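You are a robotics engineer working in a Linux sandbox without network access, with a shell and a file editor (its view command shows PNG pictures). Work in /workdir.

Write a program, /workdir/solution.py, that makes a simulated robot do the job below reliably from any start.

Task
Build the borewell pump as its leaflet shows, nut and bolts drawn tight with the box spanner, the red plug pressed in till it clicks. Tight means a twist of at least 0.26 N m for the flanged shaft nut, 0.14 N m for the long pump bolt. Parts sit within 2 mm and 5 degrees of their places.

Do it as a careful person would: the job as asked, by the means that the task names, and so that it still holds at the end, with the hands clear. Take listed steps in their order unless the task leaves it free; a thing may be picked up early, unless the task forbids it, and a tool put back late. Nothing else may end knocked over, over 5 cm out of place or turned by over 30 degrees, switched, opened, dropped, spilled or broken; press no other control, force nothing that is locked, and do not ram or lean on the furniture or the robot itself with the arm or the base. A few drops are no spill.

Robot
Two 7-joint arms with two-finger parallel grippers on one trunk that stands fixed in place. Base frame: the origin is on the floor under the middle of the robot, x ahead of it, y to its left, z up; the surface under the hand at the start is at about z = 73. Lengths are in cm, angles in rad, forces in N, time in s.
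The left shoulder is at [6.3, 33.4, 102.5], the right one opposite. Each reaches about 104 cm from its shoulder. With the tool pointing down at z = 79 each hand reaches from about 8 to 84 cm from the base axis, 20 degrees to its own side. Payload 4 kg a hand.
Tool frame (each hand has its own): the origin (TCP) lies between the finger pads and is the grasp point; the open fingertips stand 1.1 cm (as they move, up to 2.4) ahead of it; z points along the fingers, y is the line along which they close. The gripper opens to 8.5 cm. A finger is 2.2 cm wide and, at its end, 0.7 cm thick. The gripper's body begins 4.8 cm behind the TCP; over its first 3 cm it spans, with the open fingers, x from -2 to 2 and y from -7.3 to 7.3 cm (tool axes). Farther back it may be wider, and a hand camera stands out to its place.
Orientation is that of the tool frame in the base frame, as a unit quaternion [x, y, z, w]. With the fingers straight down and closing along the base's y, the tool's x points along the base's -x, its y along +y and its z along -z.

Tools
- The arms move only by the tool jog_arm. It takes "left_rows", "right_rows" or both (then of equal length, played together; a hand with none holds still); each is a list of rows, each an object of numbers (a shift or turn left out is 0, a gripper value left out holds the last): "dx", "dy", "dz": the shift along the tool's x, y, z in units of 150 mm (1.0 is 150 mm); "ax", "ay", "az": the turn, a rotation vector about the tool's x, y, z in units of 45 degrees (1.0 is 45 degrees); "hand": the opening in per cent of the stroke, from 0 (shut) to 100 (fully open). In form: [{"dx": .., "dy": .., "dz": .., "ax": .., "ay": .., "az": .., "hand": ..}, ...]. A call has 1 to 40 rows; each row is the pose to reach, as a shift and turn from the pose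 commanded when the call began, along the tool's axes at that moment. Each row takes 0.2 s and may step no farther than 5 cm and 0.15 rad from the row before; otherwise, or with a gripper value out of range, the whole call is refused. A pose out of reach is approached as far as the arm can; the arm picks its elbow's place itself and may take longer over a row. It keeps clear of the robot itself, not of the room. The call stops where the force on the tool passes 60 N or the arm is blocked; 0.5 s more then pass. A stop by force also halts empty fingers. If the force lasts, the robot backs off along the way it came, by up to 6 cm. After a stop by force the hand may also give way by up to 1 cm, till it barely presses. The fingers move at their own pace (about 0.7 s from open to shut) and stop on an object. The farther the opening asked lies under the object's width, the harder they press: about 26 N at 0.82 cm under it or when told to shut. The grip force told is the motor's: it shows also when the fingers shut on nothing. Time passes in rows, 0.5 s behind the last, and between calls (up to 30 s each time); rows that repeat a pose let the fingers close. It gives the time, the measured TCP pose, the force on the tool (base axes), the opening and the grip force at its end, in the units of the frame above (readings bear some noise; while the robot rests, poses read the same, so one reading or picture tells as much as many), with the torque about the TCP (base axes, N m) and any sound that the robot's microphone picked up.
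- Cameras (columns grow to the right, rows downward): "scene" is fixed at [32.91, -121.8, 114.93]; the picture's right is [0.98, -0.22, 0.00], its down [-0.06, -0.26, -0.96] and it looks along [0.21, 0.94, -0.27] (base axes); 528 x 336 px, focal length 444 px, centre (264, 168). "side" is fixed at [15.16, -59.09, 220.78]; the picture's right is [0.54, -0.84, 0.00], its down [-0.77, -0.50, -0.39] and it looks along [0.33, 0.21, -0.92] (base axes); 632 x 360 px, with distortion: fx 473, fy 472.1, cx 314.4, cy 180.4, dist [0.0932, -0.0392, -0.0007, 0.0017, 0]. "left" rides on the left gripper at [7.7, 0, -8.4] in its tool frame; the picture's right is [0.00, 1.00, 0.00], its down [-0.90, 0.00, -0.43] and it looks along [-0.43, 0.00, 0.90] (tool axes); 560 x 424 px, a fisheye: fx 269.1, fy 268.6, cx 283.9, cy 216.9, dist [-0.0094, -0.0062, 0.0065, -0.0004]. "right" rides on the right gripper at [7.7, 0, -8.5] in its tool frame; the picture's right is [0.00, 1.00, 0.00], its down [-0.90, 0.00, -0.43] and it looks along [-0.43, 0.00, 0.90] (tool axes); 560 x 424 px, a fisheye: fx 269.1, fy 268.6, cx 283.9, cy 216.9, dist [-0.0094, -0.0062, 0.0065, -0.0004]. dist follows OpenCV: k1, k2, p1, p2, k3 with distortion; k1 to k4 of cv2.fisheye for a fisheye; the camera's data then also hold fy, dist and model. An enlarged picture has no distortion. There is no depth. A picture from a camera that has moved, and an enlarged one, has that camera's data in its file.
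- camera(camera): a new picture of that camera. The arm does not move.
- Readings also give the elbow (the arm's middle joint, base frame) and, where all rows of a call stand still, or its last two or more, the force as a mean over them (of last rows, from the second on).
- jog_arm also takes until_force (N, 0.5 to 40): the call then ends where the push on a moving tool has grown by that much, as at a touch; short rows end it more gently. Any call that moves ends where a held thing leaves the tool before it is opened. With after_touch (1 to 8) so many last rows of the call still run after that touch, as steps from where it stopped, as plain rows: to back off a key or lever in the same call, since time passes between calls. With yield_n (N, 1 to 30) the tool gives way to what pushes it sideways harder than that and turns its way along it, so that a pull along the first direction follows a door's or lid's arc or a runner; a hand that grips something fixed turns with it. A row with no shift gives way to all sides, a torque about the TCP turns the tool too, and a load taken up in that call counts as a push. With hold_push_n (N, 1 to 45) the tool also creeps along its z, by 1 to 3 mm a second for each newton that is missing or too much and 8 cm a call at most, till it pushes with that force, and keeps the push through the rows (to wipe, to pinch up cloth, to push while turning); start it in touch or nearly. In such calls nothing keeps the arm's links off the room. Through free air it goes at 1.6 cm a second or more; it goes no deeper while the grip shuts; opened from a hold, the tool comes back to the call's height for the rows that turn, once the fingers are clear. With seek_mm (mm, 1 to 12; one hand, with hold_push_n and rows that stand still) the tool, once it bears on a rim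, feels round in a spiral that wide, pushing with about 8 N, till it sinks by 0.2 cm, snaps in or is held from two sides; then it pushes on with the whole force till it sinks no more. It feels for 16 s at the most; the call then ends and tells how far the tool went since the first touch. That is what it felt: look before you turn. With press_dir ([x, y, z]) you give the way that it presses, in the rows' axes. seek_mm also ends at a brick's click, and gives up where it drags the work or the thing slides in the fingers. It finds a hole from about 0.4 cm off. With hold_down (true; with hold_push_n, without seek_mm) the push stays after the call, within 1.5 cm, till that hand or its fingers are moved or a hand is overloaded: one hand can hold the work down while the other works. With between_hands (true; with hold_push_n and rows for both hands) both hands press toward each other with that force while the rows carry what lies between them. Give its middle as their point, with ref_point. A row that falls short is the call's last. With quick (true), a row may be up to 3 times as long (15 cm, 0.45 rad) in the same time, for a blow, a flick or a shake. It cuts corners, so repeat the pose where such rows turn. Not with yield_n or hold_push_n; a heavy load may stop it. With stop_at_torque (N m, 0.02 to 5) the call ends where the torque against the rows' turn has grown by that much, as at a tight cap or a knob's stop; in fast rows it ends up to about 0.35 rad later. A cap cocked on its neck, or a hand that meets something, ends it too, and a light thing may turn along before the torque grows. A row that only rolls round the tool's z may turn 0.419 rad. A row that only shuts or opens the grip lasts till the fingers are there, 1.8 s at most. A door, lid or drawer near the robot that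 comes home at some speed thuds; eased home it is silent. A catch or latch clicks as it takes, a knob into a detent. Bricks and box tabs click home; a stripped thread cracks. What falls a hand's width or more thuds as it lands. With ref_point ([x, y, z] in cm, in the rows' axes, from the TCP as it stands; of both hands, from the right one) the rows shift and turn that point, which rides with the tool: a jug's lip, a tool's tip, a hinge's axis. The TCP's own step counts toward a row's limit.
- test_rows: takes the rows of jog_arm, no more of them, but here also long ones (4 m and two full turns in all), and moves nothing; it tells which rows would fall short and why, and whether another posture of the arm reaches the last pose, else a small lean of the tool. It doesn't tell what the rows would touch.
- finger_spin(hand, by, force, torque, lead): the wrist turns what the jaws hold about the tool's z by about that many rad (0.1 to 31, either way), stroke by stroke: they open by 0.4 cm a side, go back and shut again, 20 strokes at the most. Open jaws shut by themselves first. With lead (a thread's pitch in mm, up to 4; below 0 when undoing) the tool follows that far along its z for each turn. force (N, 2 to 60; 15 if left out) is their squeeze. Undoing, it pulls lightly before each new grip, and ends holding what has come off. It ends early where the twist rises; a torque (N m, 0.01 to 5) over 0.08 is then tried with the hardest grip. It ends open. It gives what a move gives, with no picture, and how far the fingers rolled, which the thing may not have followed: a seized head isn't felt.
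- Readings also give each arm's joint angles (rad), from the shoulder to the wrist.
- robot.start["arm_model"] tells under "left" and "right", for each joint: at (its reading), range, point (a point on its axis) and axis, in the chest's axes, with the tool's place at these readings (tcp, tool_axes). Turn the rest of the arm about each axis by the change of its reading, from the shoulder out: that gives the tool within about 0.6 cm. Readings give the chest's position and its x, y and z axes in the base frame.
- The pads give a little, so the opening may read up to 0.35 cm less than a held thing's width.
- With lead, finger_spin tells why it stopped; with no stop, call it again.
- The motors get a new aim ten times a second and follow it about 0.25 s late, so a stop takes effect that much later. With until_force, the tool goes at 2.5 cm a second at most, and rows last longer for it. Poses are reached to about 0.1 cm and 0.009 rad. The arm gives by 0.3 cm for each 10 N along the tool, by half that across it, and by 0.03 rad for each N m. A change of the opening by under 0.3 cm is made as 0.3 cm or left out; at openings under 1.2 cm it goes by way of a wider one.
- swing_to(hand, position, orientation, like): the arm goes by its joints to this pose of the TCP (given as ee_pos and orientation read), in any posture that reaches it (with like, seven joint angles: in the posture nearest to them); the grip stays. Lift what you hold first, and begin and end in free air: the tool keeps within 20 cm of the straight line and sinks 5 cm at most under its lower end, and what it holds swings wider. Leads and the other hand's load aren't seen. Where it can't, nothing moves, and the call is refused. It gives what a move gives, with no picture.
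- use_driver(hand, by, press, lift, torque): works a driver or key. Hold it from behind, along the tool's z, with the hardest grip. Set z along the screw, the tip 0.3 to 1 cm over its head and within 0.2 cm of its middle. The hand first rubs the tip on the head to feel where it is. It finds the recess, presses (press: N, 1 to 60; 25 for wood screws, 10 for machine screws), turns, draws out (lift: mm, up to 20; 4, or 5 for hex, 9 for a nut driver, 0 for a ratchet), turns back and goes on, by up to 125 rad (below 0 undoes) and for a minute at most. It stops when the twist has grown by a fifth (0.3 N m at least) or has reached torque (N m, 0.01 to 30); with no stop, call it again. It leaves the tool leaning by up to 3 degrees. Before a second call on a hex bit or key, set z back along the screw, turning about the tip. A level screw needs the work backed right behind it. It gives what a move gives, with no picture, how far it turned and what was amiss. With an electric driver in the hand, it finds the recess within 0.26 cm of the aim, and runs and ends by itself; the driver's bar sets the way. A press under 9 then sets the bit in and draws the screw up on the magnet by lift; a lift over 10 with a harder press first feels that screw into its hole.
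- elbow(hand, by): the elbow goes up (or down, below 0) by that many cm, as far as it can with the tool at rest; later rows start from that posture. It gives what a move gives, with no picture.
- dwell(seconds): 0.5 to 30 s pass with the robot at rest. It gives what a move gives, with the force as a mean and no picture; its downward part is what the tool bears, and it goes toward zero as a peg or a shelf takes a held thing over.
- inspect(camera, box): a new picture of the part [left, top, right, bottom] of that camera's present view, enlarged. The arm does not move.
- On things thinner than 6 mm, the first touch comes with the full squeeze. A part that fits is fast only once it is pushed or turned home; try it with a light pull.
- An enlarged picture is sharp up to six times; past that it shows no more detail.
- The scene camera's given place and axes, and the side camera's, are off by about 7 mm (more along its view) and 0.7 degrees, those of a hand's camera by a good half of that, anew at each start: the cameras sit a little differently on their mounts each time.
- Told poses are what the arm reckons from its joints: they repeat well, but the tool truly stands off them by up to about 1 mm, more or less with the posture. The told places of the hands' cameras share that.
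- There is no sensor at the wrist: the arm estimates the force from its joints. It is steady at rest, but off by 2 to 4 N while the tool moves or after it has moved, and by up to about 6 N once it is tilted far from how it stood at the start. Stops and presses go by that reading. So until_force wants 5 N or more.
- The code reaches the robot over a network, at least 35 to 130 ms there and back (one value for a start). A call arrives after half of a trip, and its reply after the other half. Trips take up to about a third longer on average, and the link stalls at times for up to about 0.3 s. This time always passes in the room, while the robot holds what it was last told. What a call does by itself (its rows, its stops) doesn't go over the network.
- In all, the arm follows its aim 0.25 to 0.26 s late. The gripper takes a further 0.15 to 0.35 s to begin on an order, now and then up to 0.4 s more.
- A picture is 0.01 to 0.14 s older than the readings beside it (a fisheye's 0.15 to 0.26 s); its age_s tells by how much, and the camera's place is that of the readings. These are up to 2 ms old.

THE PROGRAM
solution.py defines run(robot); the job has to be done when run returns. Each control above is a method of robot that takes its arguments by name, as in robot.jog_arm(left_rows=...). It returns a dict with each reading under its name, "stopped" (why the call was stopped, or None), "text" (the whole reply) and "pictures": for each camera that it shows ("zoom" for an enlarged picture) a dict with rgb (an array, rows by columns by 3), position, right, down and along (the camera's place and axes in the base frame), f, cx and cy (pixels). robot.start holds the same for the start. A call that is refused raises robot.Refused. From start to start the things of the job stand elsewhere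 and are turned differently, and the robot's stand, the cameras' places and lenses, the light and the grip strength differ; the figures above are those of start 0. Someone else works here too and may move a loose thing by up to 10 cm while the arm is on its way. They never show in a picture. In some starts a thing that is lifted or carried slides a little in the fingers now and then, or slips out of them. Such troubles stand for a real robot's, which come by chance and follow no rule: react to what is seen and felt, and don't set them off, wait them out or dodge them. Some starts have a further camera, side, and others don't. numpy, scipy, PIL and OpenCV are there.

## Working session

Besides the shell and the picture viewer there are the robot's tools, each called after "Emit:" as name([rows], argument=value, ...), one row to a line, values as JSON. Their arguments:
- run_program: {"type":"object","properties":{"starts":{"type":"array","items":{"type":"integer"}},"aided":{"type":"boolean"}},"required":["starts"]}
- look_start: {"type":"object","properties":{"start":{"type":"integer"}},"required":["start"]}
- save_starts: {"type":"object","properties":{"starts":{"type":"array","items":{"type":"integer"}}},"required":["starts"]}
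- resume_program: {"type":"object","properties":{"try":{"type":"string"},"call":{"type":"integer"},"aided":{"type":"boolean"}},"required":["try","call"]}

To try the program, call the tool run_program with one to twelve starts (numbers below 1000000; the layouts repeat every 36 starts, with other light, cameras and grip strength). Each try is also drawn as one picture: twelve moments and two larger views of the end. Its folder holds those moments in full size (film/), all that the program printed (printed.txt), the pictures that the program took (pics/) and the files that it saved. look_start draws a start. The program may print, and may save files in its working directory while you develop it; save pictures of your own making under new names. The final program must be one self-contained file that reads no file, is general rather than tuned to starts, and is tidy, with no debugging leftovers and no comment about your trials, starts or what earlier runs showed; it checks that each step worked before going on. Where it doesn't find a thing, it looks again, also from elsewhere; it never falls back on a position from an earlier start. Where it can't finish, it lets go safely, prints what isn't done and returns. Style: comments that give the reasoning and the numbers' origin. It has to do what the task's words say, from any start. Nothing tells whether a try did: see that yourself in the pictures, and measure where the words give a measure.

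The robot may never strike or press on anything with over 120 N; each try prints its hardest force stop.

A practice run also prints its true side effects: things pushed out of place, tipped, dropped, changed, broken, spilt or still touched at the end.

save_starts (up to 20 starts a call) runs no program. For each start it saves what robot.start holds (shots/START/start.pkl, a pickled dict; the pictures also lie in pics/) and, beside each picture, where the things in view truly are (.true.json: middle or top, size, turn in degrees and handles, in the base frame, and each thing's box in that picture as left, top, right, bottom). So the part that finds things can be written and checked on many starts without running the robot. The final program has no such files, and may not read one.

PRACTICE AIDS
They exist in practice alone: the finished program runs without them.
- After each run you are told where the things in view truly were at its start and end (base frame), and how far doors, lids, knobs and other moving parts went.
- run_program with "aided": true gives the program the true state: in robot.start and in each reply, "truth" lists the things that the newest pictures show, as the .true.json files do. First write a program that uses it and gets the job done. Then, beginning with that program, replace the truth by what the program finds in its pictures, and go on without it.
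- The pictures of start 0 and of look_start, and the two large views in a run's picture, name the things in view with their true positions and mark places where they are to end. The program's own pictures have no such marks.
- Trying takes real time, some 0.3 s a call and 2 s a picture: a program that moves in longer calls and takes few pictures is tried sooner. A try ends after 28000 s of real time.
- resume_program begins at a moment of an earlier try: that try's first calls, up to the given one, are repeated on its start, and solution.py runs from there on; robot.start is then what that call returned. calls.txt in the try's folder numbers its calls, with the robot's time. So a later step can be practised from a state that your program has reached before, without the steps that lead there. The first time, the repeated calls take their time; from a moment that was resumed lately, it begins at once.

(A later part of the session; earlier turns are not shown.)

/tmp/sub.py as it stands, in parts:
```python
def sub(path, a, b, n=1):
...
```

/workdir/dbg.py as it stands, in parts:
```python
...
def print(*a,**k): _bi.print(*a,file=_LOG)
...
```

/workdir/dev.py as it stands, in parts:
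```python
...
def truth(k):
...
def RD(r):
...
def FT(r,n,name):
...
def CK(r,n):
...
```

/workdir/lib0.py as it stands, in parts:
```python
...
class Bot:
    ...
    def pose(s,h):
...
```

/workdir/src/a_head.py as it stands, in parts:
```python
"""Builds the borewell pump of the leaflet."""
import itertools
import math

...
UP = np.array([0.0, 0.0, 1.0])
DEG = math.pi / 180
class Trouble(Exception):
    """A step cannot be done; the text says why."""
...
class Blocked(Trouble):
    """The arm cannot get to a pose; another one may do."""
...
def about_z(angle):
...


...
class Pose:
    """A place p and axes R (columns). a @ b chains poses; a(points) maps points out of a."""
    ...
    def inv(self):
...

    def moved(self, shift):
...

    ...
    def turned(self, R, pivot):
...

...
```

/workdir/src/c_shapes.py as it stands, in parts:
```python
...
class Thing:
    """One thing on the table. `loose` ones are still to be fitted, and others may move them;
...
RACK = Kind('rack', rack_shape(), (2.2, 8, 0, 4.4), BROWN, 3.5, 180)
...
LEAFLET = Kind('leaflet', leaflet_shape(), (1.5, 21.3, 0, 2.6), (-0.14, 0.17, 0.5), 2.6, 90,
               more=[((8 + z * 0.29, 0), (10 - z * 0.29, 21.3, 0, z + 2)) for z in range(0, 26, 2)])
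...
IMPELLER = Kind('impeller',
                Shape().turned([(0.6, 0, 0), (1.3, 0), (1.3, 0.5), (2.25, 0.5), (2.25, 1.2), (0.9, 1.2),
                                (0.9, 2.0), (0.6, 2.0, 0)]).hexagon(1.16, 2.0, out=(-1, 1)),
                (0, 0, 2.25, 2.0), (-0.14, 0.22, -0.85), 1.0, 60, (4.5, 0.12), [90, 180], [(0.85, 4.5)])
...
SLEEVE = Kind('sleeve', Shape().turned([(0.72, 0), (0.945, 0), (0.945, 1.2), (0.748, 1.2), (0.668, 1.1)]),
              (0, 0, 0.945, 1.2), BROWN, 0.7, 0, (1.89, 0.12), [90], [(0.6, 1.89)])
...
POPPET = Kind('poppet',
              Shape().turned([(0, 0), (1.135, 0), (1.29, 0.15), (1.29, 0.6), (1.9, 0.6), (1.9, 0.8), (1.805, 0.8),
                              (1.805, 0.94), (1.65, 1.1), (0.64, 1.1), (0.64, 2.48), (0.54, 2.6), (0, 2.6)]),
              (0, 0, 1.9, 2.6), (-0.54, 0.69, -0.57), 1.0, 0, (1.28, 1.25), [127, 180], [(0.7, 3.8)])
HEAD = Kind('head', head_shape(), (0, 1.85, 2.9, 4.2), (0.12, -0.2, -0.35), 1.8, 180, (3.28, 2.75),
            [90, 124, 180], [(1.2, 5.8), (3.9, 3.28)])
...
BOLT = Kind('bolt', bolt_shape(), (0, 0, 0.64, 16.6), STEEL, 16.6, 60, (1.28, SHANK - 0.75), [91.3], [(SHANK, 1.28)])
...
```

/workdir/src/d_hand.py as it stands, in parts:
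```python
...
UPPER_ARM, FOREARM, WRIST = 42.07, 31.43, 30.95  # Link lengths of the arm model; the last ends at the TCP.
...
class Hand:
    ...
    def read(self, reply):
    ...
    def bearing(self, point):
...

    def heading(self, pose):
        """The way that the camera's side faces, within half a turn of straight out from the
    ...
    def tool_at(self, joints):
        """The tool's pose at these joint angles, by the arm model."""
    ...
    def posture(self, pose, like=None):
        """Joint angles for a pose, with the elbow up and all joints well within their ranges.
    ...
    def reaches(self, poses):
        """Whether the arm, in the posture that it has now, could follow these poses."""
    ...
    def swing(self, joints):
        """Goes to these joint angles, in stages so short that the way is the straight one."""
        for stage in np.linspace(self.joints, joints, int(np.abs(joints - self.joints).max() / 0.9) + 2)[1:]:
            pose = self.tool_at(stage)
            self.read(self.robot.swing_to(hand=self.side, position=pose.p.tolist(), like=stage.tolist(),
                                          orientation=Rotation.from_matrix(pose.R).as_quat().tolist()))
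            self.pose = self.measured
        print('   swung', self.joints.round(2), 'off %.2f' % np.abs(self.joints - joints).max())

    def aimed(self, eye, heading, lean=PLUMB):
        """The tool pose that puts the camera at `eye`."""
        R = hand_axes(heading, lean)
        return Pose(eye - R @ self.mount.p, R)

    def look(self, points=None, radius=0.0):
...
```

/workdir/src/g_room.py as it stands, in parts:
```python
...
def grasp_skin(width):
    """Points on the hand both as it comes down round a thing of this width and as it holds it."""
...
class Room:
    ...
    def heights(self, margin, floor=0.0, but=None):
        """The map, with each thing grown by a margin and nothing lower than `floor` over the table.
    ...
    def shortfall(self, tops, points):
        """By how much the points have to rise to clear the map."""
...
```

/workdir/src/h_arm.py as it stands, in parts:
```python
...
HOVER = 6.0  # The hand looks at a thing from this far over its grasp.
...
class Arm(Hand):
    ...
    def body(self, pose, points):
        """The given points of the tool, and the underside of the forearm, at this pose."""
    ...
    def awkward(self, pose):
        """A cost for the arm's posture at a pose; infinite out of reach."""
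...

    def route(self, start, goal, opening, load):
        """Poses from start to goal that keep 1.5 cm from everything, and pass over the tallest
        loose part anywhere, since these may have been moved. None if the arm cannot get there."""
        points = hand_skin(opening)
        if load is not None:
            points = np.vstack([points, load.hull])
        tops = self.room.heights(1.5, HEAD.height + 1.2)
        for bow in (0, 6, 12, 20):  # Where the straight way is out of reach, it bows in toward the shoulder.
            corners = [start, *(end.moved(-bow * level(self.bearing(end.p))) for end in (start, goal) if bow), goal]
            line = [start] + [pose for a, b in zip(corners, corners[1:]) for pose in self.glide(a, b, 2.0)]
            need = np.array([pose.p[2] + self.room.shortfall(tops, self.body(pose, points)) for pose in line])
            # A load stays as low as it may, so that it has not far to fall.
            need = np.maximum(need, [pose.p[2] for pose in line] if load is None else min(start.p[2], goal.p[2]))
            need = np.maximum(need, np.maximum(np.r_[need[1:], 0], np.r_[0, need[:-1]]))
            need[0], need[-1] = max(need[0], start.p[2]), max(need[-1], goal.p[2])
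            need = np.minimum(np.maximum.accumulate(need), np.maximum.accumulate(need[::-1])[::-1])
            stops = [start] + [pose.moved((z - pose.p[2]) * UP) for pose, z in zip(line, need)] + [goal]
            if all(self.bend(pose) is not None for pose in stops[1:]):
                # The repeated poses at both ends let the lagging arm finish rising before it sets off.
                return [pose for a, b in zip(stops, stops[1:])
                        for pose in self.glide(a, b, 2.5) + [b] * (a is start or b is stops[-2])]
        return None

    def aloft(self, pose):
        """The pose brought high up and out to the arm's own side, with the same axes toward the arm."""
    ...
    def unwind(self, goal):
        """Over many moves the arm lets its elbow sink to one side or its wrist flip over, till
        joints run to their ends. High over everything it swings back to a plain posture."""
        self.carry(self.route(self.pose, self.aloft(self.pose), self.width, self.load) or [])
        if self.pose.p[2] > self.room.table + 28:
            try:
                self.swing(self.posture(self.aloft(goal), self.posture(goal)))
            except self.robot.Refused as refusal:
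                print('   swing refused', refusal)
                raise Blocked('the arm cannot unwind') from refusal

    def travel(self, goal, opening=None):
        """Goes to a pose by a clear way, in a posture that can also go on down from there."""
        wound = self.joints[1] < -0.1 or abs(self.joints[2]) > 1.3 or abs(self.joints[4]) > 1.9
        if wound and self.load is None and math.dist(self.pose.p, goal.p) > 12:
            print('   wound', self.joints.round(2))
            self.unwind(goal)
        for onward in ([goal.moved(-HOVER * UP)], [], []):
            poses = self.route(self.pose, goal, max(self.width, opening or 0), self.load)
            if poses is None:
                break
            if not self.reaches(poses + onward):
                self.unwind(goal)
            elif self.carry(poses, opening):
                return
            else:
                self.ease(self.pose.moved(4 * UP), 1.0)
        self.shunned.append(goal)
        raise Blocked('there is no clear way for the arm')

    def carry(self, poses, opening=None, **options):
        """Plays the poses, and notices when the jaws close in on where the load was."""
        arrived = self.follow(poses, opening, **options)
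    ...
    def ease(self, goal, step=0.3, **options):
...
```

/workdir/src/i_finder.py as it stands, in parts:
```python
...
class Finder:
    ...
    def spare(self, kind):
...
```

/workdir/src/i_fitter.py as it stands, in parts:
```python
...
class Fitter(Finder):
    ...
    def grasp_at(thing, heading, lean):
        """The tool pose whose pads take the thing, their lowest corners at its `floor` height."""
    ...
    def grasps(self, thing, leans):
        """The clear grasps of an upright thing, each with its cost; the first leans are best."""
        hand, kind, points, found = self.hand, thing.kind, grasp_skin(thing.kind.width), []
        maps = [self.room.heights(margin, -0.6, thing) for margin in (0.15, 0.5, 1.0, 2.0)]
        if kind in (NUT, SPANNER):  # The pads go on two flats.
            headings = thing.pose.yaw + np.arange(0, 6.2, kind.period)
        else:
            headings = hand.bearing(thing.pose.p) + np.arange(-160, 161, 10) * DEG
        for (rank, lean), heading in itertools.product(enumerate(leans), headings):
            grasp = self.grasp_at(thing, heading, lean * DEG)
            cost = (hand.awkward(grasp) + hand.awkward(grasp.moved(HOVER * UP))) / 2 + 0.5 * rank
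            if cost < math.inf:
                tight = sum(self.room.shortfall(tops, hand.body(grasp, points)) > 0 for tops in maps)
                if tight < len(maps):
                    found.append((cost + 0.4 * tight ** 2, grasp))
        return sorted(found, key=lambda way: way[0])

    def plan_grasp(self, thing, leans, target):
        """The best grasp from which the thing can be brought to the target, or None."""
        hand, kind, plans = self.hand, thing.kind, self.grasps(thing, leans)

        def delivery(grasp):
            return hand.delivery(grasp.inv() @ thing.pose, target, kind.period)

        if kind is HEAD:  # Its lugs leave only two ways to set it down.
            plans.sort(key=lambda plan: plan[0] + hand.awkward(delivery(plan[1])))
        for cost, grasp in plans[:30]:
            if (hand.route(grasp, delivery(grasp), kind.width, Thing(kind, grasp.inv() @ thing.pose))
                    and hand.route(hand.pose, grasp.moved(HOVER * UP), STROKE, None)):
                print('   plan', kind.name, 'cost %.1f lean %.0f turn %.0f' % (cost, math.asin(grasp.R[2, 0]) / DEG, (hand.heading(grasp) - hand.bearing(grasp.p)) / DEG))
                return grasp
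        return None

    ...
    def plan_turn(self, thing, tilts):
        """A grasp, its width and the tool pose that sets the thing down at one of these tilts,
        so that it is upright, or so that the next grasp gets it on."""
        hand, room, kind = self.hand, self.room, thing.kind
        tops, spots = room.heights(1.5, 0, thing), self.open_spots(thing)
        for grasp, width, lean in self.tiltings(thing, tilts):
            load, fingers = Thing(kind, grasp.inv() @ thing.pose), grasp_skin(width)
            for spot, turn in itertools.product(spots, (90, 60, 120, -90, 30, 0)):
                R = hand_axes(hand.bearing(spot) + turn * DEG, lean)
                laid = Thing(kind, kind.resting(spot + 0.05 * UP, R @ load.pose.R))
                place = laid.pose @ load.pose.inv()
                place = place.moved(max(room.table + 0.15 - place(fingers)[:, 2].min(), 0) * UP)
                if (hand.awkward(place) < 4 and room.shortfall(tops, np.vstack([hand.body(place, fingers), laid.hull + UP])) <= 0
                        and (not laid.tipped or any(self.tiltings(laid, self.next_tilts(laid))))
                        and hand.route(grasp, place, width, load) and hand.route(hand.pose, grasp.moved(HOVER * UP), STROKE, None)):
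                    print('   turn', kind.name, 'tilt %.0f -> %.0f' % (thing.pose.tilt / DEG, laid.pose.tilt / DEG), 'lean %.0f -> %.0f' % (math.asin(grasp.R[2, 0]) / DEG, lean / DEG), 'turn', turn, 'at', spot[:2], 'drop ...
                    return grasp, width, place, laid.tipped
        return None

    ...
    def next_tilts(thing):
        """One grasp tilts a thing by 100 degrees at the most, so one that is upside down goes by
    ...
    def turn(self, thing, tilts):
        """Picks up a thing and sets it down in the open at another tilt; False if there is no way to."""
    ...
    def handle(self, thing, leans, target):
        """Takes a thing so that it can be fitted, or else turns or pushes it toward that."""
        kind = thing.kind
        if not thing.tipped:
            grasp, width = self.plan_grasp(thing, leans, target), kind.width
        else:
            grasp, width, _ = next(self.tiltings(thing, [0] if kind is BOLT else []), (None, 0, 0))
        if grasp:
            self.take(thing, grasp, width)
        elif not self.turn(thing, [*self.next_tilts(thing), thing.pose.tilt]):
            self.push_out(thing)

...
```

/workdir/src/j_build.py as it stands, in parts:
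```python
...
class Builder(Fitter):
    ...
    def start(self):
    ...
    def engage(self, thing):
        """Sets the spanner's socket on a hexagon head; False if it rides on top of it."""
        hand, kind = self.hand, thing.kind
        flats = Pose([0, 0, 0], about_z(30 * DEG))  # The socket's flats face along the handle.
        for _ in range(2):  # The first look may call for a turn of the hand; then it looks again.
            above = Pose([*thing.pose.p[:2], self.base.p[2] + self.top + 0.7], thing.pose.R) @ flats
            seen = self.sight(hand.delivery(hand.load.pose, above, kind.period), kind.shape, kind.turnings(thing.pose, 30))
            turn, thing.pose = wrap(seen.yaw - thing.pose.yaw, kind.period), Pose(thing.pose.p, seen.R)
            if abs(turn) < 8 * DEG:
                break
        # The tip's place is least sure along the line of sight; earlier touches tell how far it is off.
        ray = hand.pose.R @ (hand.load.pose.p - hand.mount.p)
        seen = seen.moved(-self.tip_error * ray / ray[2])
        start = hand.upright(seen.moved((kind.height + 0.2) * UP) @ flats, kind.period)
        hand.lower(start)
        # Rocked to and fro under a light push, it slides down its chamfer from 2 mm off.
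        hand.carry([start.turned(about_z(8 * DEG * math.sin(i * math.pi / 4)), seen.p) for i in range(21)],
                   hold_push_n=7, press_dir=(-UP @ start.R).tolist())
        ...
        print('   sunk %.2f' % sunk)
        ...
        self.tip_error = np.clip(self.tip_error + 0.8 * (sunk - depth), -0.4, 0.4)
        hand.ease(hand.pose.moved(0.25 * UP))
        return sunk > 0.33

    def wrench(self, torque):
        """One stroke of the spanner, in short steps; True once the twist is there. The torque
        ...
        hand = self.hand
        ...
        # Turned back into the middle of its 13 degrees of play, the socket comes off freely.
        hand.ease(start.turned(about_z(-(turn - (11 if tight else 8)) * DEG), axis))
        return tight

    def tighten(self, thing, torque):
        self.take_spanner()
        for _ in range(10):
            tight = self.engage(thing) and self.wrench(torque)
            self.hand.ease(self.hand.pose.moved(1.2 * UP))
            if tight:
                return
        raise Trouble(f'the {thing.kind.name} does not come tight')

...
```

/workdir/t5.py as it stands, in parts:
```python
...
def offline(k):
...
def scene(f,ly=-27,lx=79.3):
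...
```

```bash
cd /workdir && cat > t10.py <<'E'
from dev import *
f=CK('54.2',251); h=f.hand; h.shunned=[]
J={int(l.split()[0]):np.array(l.split()[4:],float) for l in open(RD('54.2')+'/joints.txt')}
g=Pose(J[289][:3],Rotation.from_quat(J[289][3:7]).as_matrix())
held=g.inv()@Pose([81.1,14.65,73])
goal=h.delivery(held,Pose([57.5,-25,88.5]),0)
q=J[292][7:14]; t=h.posture(h.aloft(goal),h.posture(goal)); print(q,t)
for s in np.linspace(q,t,int(np.abs(t-q).max()/0.9)+2): p=h.tool_at(s); print(s.round(2),p.p.round(1),p.R[:,2].round(2))
print('--- bolt')
f=CK('54.1',463); h=f.hand; h.shunned=[]
b=sorted(f.spare(BOLT),key=lambda t:t.pose.p[1])[0]; print(b.pose.p,[t.pose.p for t in f.spare(BOLT)])
for nm,pose in(('before',b.pose),('after',FT('54.1',467,'BOLT')[0])):
    b.pose=pose; G=f.grasps(b,(-20,-25,-30,-35,-40)); print(nm,pose.p,pose.R[:,2],len(G))
    for c,g in G[:8]: print('  %.1f lean %.0f turn %.0f'%(c,math.asin(g.R[2,0])/DEG,(h.heading(g)-h.bearing(g.p))/DEG),bool(h.route(g,h.delivery(g.inv()@b.pose,Pose([57.5,-21,93.9]),0),1.28,Thing(BOLT,g.inv()@b.pose))))
print([(t.kind.name,t.pose.p.round(1)) for t in f.room.things if t.loose or t.kind in(RACK,LEAFLET)])
E
python3 t10.py
```

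```text
[-0.888  0.553 -0.588  1.389 -2.295 -0.773  2.264] [-0.601  0.494 -0.105  1.388 -0.64   0.97   1.322]
[-0.89  0.55 -0.59  1.39 -2.3  -0.77  2.26] [ 60.9 -73.4 106.1] [ 0.4  -0.49 -0.77]
[-0.74  0.52 -0.35  1.39 -1.47  0.1   1.79] [ 77.4 -66.5 120.4] [ 0.92 -0.27 -0.3 ]
[-0.6   0.49 -0.11  1.39 -0.64  0.97  1.32] [ 66. -49. 106.] [ 0.55  0.3  -0.78]
--- bolt
[72.026  0.17  73.386] [array([72.026,  0.17 , 73.386]), array([72.036,  4.67 , 73.386])]
before [72.026  0.17  73.386] [0. 0. 1.] 52
  2.0 lean -20 turn 150 False
  2.2 lean -20 turn 160 False
  2.5 lean -25 turn 150 True
  2.7 lean -25 turn 160 True
  3.0 lean -30 turn 150 True
  3.2 lean -30 turn 160 True
  3.4 lean -35 turn 140 True
  3.5 lean -35 turn 150 True
after [71.882  0.22  73.358] [0.026 0.024 0.999] 23
  4.7 lean -29 turn 119 False
  5.0 lean -18 turn -140 False
  5.3 lean -23 turn -130 False
  5.7 lean -29 turn -120 False
  5.8 lean -28 turn -130 False
  6.2 lean -34 turn -120 False
  6.3 lean -33 turn -130 False
  6.4 lean -18 turn -150 False
[('leaflet', array([ 80.1, -27.3,  73. ])), ('rack', array([72. , -1.5, 73. ])), ('bolt', array([71.9,  0.2, 73.4])), ('bolt', array([72. ,  4.7, 73.4])), ('plug', array([ 70.6, -34.6,  73. ])), ('spanner', array([72. , -6.1, 73.4]))]
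```

```bash
cd /workdir && cat > t10.py <<'E'
from dev import *
f=CK('54.1',463); h=f.hand; h.shunned=[]
b=sorted(f.spare(BOLT),key=lambda t:t.pose.p[1])[0]
ob=h.bend
for nm,pose in(('before',b.pose),('after',FT('54.1',467,'BOLT')[0])):
    b.pose=pose; G=f.grasps(b,(-20,-25,-30,-35,-40)); c,g=G[0]
    d=h.delivery(g.inv()@b.pose,Pose([57.5,-21,93.9]),0); print(nm,'del',d.p,h.awkward(d))
    def bend(p):
        r=ob(p)
        if r is None: print('  fail',p.p.round(1),p.R[:,2].round(2),np.linalg.norm(p.p-WRIST*p.R[:,2]-h.shoulder).round(1))
        return r
    h.bend=bend; print(bool(h.route(g,d,1.28,Thing(BOLT,g.inv()@b.pose)))); h.bend=ob
E
python3 t10.py
```

```text
before del [ 57.191 -20.714 111.633] 0.03225339614875011
  fail [ 71.6   0.2 109.2] [ 0.34 -0.02 -0.94] 73.9
  fail [ 71.6   0.2 109.2] [ 0.34 -0.02 -0.94] 73.9
  fail [ 71.6   0.2 109.2] [ 0.34 -0.02 -0.94] 73.9
  fail [ 71.6   0.2 109.2] [ 0.34 -0.02 -0.94] 73.9
False
after del [ 57.011 -20.551 111.626] 0.03241387830849707
  fail [ 71.8   1.  109.3] [ 0.4  -0.29 -0.87] 76.6
  fail [ 71.8   1.  109.3] [ 0.4  -0.29 -0.87] 76.6
  fail [ 71.8   1.  109.3] [ 0.4  -0.29 -0.87] 76.6
  fail [ 71.8   1.  109.3] [ 0.4  -0.29 -0.87] 76.6
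False
```

```bash
cd /workdir && cat sub.py t5.py; ls shots; python3 - <<'E'
from dev import *
for k in sorted(int(d) for d in os.listdir('shots')):
    T=truth(k)
    b=[t for t in T if 'rack' in t['name']]; l=[t for t in T if 'leaflet' in t['name'] or 'card' in t['name']]
    far=[(t['name'].split()[-1],tuple(np.round(t['centre'][:2],1))) for t in T if t['centre'][0]>73 and t['centre'][1]>-22 and t['centre'][2]<76 and 'rack' not in t['name']]
    bolt=[tuple(np.round(t['centre'][:2],1)) for t in T if 'bolt' in t['name']]
    print(k,bolt[:2],far)
E
```

```text
def sub(path, a, b, n=1):
    path='/workdir/src/'+path if '/' not in path else path
    s=open(path).read(); assert s.count(a)>=1, (path,a); open(path,'w').write(s.replace(a,b,n))
exec(open('/workdir/dev.py').read())
class R_:
    class Refused(Exception): pass
def offline(k):
    r=R_(); r.start=L('/workdir/shots/%d/start'%k); f=Builder(r)
    f.room.edge=np.float32([[20,-90],[96,-90],[96,40],[20,40]]).reshape(-1,1,2)
    f.hand.pose=f.hand.station(0,50,42)
    return f
b=Pose([57.5,-25,73]); rack=b@Pose([14.52,23.53,0])
def scene(f,ly=-27,lx=79.3):
    f.base=b; f.rack=rack
    f.room.things=[Thing(BASE,b),Thing(RACK,rack),Thing(TRAY,b@Pose([6.2,19,0])),Thing(LEAFLET,Pose([lx,ly,73])),Thing(SPANNER,rack@Pose([0,-4.6,0.4],about_z(0)),True)]+[Thing(BOLT,rack@Pose([0,y,.4]),True) for y in (1.7,6.2)]
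if __name__=='__main__':
    f=offline(0); scene(f)
    for th in f.room.things[4:]:
        t=time.time(); g=f.plan_grasp(th,(-20,-25,-30,-35,-40),b@Pose([0,4,21])); print(th.kind.name,g is not None,time.time()-t)
    class Stop(Exception): pass
    def tr(*a): raise Stop
    f.hand.travel=tr; f.left.travel=tr
    for kind,x,y in ((SLEEVE,79.2,6.7),(IMPELLER,76.7,13.9),(SLEEVE,89,3.1),(POPPET,84.2,-.4),(IMPELLER,81.2,-.1),(POPPET,77.5,10.9),(SLEEVE,77.4,1.2),(SLEEVE,75,14.8),(IMPELLER,79.1,10.3),(IMPELLER,80.7,7.8),(IMPELLER,82.4,2.1),(IMPELLER,87.3,8),(SLEEVE,81.7,-1),(IMPELLER,79,-1),(SLEEVE,77,-3),(SLEEVE,91,-2)):
        scene(f); th=Thing(kind,Pose([x,y,73]),True); f.room.things.append(th); t=time.time()
        g=f.plan_grasp(th,LEANS,b@Pose([0,0,15.5])); t1=time.time()
        if g is None:
            try: f.plan_push(th)
            except Stop: pass
            except Trouble as e: print('TROUBLE',e)
        print(kind.name,x,y,g is not None,'%.1f %.1f'%(t1-t,time.time()-t1))
0
1
10
11
12
13
14
15
16
17
18
19
2
20
21
22
23
24
25
3
4
5
6
7
8
9
0 [(71.8, 4.5), (72.2, 0.4)] [('sleeve', (79.2, 6.7))]
1 [(71.8, 4.5), (72.2, 0.4)] [('impeller', (76.7, 13.9))]
2 [(71.8, 4.5), (72.2, 0.4)] [('sleeve', (89.0, 3.1))]
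3 [(71.8, -0.5), (72.2, -4.6)] []
4 [(76.8, -0.5), (77.2, -4.6)] []
5 [(71.8, 4.5), (72.2, 0.4)] []
6 [(71.8, 4.5), (72.2, 0.4)] [('impeller', (73.5, -20.7))]
7 [(71.8, 4.5), (72.2, 0.4)] []
8 [(71.8, 4.5), (72.2, 0.4)] [('poppet', (84.2, -0.4))]
9 [(71.8, 4.5), (72.2, 0.4)] [('impeller', (81.2, -0.1)), ('poppet', (77.5, 10.9))]
10 [(71.8, 4.5), (72.2, 0.4)] []
11 [(71.8, 4.5), (72.2, 0.4)] [('sleeve', (77.4, 1.2))]
12 [(71.8, 4.5), (72.2, 0.4)] [('sleeve', (74.8, -18.7))]
13 [(71.8, 4.5), (72.2, 0.4)] []
14 [(76.8, -5.5), (77.2, -9.6)] []
15 [(71.8, 4.5), (72.2, 0.4)] [('sleeve', (75.0, 14.8))]
16 [(71.8, 4.5), (72.2, 0.4)] [('impeller', (79.1, 10.3))]
17 [(71.8, 4.5), (72.2, 0.4)] []
18 [(71.8, 4.5), (72.2, 0.4)] []
19 [(71.8, 4.5), (72.2, 0.4)] []
20 [(76.8, -0.5), (77.2, -4.6)] []
21 [(71.8, 4.5), (72.2, 0.4)] [('impeller', (80.7, 7.8))]
22 [(71.8, 4.5), (72.2, 0.4)] [('impeller', (82.4, 2.1))]
23 [(71.8, 4.5), (72.2, 0.4)] [('impeller', (87.3, 8.0)), ('sleeve', (81.7, -1.0)), ('body', (73.3, -21.7))]
24 [(71.8, 4.5), (72.2, 0.4)] []
25 [(76.8, -0.5), (77.2, -4.6)] []
```

```bash
cd /workdir && cp -r src src_old5 && python3 - <<'E'
from sub import sub
# swing
sub('d_hand.py','''        """Goes to these joint angles, in stages so short that the way is the straight one."""
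        for stage in np.linspace(self.joints, joints, int(np.abs(joints - self.joints).max() / 0.9) + 2)[1:]:
            pose = self.tool_at(stage)
            self.read(self.robot.swing_to(hand=self.side, position=pose.p.tolist(), like=stage.tolist(),
                                          orientation=Rotation.from_matrix(pose.R).as_quat().tolist()))
            self.pose = self.measured
        print('   swung', self.joints.round(2), 'off %.2f' % np.abs(self.joints - joints).max())
''','''        """Goes to these joint angles, in stages so short that the way is the straight one.
        A stage that is refused, as happens where the wrist is stretched out, is skipped."""
        for stride in (0.9, 0.4):
            for stage in np.linspace(self.joints, joints, int(np.abs(joints - self.joints).max() / stride) + 2)[1:]:
                pose = self.tool_at(stage)
                with contextlib.suppress(self.robot.Refused):
                    self.read(self.robot.swing_to(hand=self.side, position=pose.p.tolist(), like=stage.tolist(),
                                                  orientation=Rotation.from_matrix(pose.R).as_quat().tolist()))
                    self.pose = self.measured
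            print('   swung', self.joints.round(2), 'off %.2f' % np.abs(self.joints - joints).max())
            if np.abs(self.joints - joints).max() < 0.5:
                return
''')
sub('a_head.py','import itertools\n','import contextlib\nimport itertools\n')
sub('h_arm.py','''            try:
                self.swing(self.posture(self.aloft(goal), self.posture(goal)))
            except self.robot.Refused as refusal:
                print('   swing refused', refusal)
                raise Blocked('the arm cannot unwind') from refusal

    def travel(self, goal, opening=None):
        """Goes to a pose by a clear way, in a posture that can also go on down from there."""
        wound = self.joints[1] < -0.1 or abs(self.joints[2]) > 1.3 or abs(self.joints[4]) > 1.9
        if wound and self.load is None and math.dist(self.pose.p, goal.p) > 12:
            print('   wound', self.joints.round(2))
            self.unwind(goal)
        for onward in ([goal.moved(-HOVER * UP)], [], []):
            poses = self.route(self.pose, goal, max(self.width, opening or 0), self.load)
            if poses is None:
                break
            if not self.reaches(poses + onward):
                self.unwind(goal)
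            elif self.carry(poses, opening):
                return
            else:
                self.ease(self.pose.moved(4 * UP), 1.0)
''','''            self.swing(self.posture(self.aloft(goal), self.posture(goal)))

    @property
    def wound(self):
        """Whether the arm has drifted far from the plain posture for its pose."""
        _, shoulder, elbow, _, roll, bend, _ = self.joints
        odd = shoulder < -0.1 or abs(elbow) > 1.3 or abs(roll) > 1.9 or bend < 0
        return odd and np.abs(self.posture(self.pose) - self.joints).max() > 1.0

    def travel(self, goal, opening=None):
        """Goes to a pose by a clear way, in a posture that can also go on down from there."""
        for onward in ([goal.moved(-HOVER * UP)], [], [], []):
            way = self.pose, goal, max(self.width, opening or 0), self.load
            poses = self.route(*way) or self.route(*way, test=self.reaches)
            if poses is None:
                break
            if not self.reaches(poses + onward):
                self.unwind(goal)
            elif not self.carry(poses, opening):
                self.ease(self.pose.moved(4 * UP), 1.0)
            elif onward and self.load is None and self.wound:
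                print('   wound', self.joints.round(2))
                self.unwind(goal)
            else:
                return
''')
sub('h_arm.py','''    def route(self, start, goal, opening, load):
        """Poses from start to goal that keep 1.5 cm from everything, and pass over the tallest
        loose part anywhere, since these may have been moved. None if the arm cannot get there."""
''','''    def route(self, start, goal, opening, load, but=None, test=None):
        """Poses from start to goal that keep 1.5 cm from everything `but` one thing, and pass over
        the tallest loose part anywhere, since these may have been moved. None if they are not
        well within reach, or fail the given test of that."""
''')
sub('h_arm.py','tops = self.room.heights(1.5, HEAD.height + 1.2)','tops = self.room.heights(1.5, HEAD.height + 1.2, but)')
sub('h_arm.py','''            if all(self.bend(pose) is not None for pose in stops[1:]):''','''            if test(stops) if test else all(self.bend(pose) is not None for pose in stops[1:]):''')
sub('i_fitter.py','kind.width, Thing(kind, grasp.inv() @ thing.pose))','kind.width, Thing(kind, grasp.inv() @ thing.pose), thing)')
sub('i_fitter.py','hand.route(grasp, place, width, load) and','hand.route(grasp, place, width, load, thing) and')
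sub('i_fitter.py','''        maps = [self.room.heights(margin, -0.6, thing) for margin in (0.15, 0.5, 1.0, 2.0)]
''','''        # The bolts stand close together, but one that is brushed merely tips in its hole.
        maps = [self.room.heights(margin, -0.6, thing) for margin in (-0.3 if kind is BOLT else 0.15, 0.5, 1.0, 2.0)]
''')
sub('i_fitter.py','''        elif not self.turn(thing, [*self.next_tilts(thing), thing.pose.tilt]):''','''        elif kind is BOLT and not thing.tipped:
            raise Trouble('the bolt cannot be got out of the rack')
        elif not self.turn(thing, [*self.next_tilts(thing), thing.pose.tilt]):''')
sub('j_build.py','''        hand.ease(start.turned(about_z(-(turn - (11 if tight else 8)) * DEG), axis))
        return tight
''','''        hand.ease(start.turned(about_z(-(turn - (11 if tight else 8)) * DEG), axis))
        hand.ease(hand.pose.moved(1.5 * UP))
        hand.ease(start.moved(1.5 * UP))
        return tight
''')
sub('j_build.py','''            tight = self.engage(thing) and self.wrench(torque)
            self.hand.ease(self.hand.pose.moved(1.2 * UP))
            if tight:
                return
''','''            if self.engage(thing) and self.wrench(torque):
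                return
''')
sub('j_build.py','''        hand.ease(hand.pose.moved(0.25 * UP))
        return sunk > 0.33''','''        hand.ease(hand.pose.moved((0.25 if sunk > 0.33 else 1.5) * UP))
        return sunk > 0.33''')
E
cat > t11.py <<'E'
exec(open('/workdir/t5.py').read().split("if __name__")[0])
f=offline(0)
for kind,x,y in ((SLEEVE,79.2,6.7),(IMPELLER,76.7,13.9),(SLEEVE,89,3.1),(POPPET,84.2,-.4),(IMPELLER,81.2,-.1),(POPPET,77.5,10.9),(SLEEVE,77.4,1.2),(SLEEVE,75,14.8),(IMPELLER,79.1,10.3),(IMPELLER,80.7,7.8),(IMPELLER,82.4,2.1),(IMPELLER,87.3,8),(SLEEVE,81.7,-1),(IMPELLER,79,-1),(SLEEVE,77,-3),(SLEEVE,91,-2),(IMPELLER,86,-2),(POPPET,78,2),(IMPELLER,78.5,3)):
    scene(f); th=Thing(kind,Pose([x,y,73]),True); f.room.things.append(th); out=[]
    maps=[f.room.heights(m,-0.6,th) for m in (0.15,0.6)]; pts=grasp_skin(kind.width)
    for arm in (f.hand,f.left):
        ok=[]
        for lean in list(range(-55,-9,5))+list(range(10,66,5)):
            for hd in range(-180,180,5):
                g=f.grasp_at(th,hd*DEG,lean*DEG)
                if (arm.bend(g) or 0)>0.25 and arm.bend(g.moved(2*UP)) and f.room.shortfall(maps[0],arm.body(g,pts))<=0:
                    ok.append((lean,hd,int(f.room.shortfall(maps[1],arm.body(g,pts))<=0),int(arm.bend(g.moved(6*UP)) is not None)))
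        out.append('%s %d (%d wide) %s'%(arm.side,len(ok),sum(o[2] for o in ok),sorted(ok,key=lambda o:-o[2]-o[3])[:3]))
    print(kind.name,x,y,' | '.join(out))
E
time python3 t11.py; python3 - <<'E'
from dev import *
for k in (8,9,11,22,23):
    print(k,[(t['name'],t['centre'],t.get('turn'),t.get('size')) for t in truth(k) if any(w in t['name'] for w in('leaflet','rack','sheet','stand'))][:3])
E
```

```text
sleeve 79.2 6.7 right 0 (0 wide) [] | left 38 (14 wide) [(-45, 95, 1, 1), (45, -85, 1, 1), (50, -85, 1, 1)]
impeller 76.7 13.9 right 52 (32 wide) [(-45, 165, 1, 1), (-45, 170, 1, 1), (-45, 175, 1, 1)] | left 421 (392 wide) [(-45, 90, 1, 1), (-45, 95, 1, 1), (-45, 100, 1, 1)]
sleeve 89 3.1 right 0 (0 wide) [] | left 73 (71 wide) [(-45, 120, 1, 1), (-45, 125, 1, 1), (-45, 130, 1, 1)]
poppet 84.2 -0.4 right 0 (0 wide) [] | left 51 (44 wide) [(-50, 105, 1, 1), (-50, 110, 1, 1), (-50, 115, 1, 1)]
impeller 81.2 -0.1 right 0 (0 wide) [] | left 0 (0 wide) []
poppet 77.5 10.9 right 14 (7 wide) [(-50, 160, 1, 1), (-45, 160, 1, 1), (45, -20, 1, 1)] | left 289 (255 wide) [(-50, 90, 1, 1), (-50, 95, 1, 1), (-50, 100, 1, 1)]
sleeve 77.4 1.2 right 0 (0 wide) [] | left 0 (0 wide) []
sleeve 75 14.8 right 104 (86 wide) [(-45, -180, 1, 1), (-45, -175, 1, 1), (-45, -170, 1, 1)] | left 516 (486 wide) [(-45, -180, 1, 1), (-45, -175, 1, 1), (-45, -170, 1, 1)]
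impeller 79.1 10.3 right 0 (0 wide) [] | left 181 (123 wide) [(-45, 95, 1, 1), (-45, 100, 1, 1), (-45, 105, 1, 1)]
impeller 80.7 7.8 right 0 (0 wide) [] | left 71 (28 wide) [(-45, 100, 1, 1), (-45, 105, 1, 1), (-40, 100, 1, 1)]
impeller 82.4 2.1 right 0 (0 wide) [] | left 34 (13 wide) [(-40, 105, 1, 1), (-35, 110, 1, 1), (-30, 125, 1, 1)]
impeller 87.3 8 right 2 (1 wide) [(45, 50, 1, 1), (40, 45, 0, 1)] | left 132 (127 wide) [(-45, 115, 1, 1), (-45, 120, 1, 1), (-45, 125, 1, 1)]
sleeve 81.7 -1 right 0 (0 wide) [] | left 18 (3 wide) [(-35, 110, 1, 1), (35, -70, 1, 1), (-45, 100, 0, 1)]
impeller 79 -1 right 0 (0 wide) [] | left 0 (0 wide) []
sleeve 77 -3 right 0 (0 wide) [] | left 0 (0 wide) []
sleeve 91 -2 right 0 (0 wide) [] | left 22 (12 wide) [(50, -55, 1, 1), (55, -55, 1, 1), (55, -50, 1, 1)]
impeller 86 -2 right 0 (0 wide) [] | left 29 (14 wide) [(-45, 115, 1, 1), (45, -65, 1, 1), (50, -70, 1, 1)]
poppet 78 2 right 0 (0 wide) [] | left 0 (0 wide) []
impeller 78.5 3 right 0 (0 wide) [] | left 0 (0 wide) []
8 []
9 []
11 []
22 []
23 []
real	0m17.140s
user	0m17.213s
sys	0m0.106s
```

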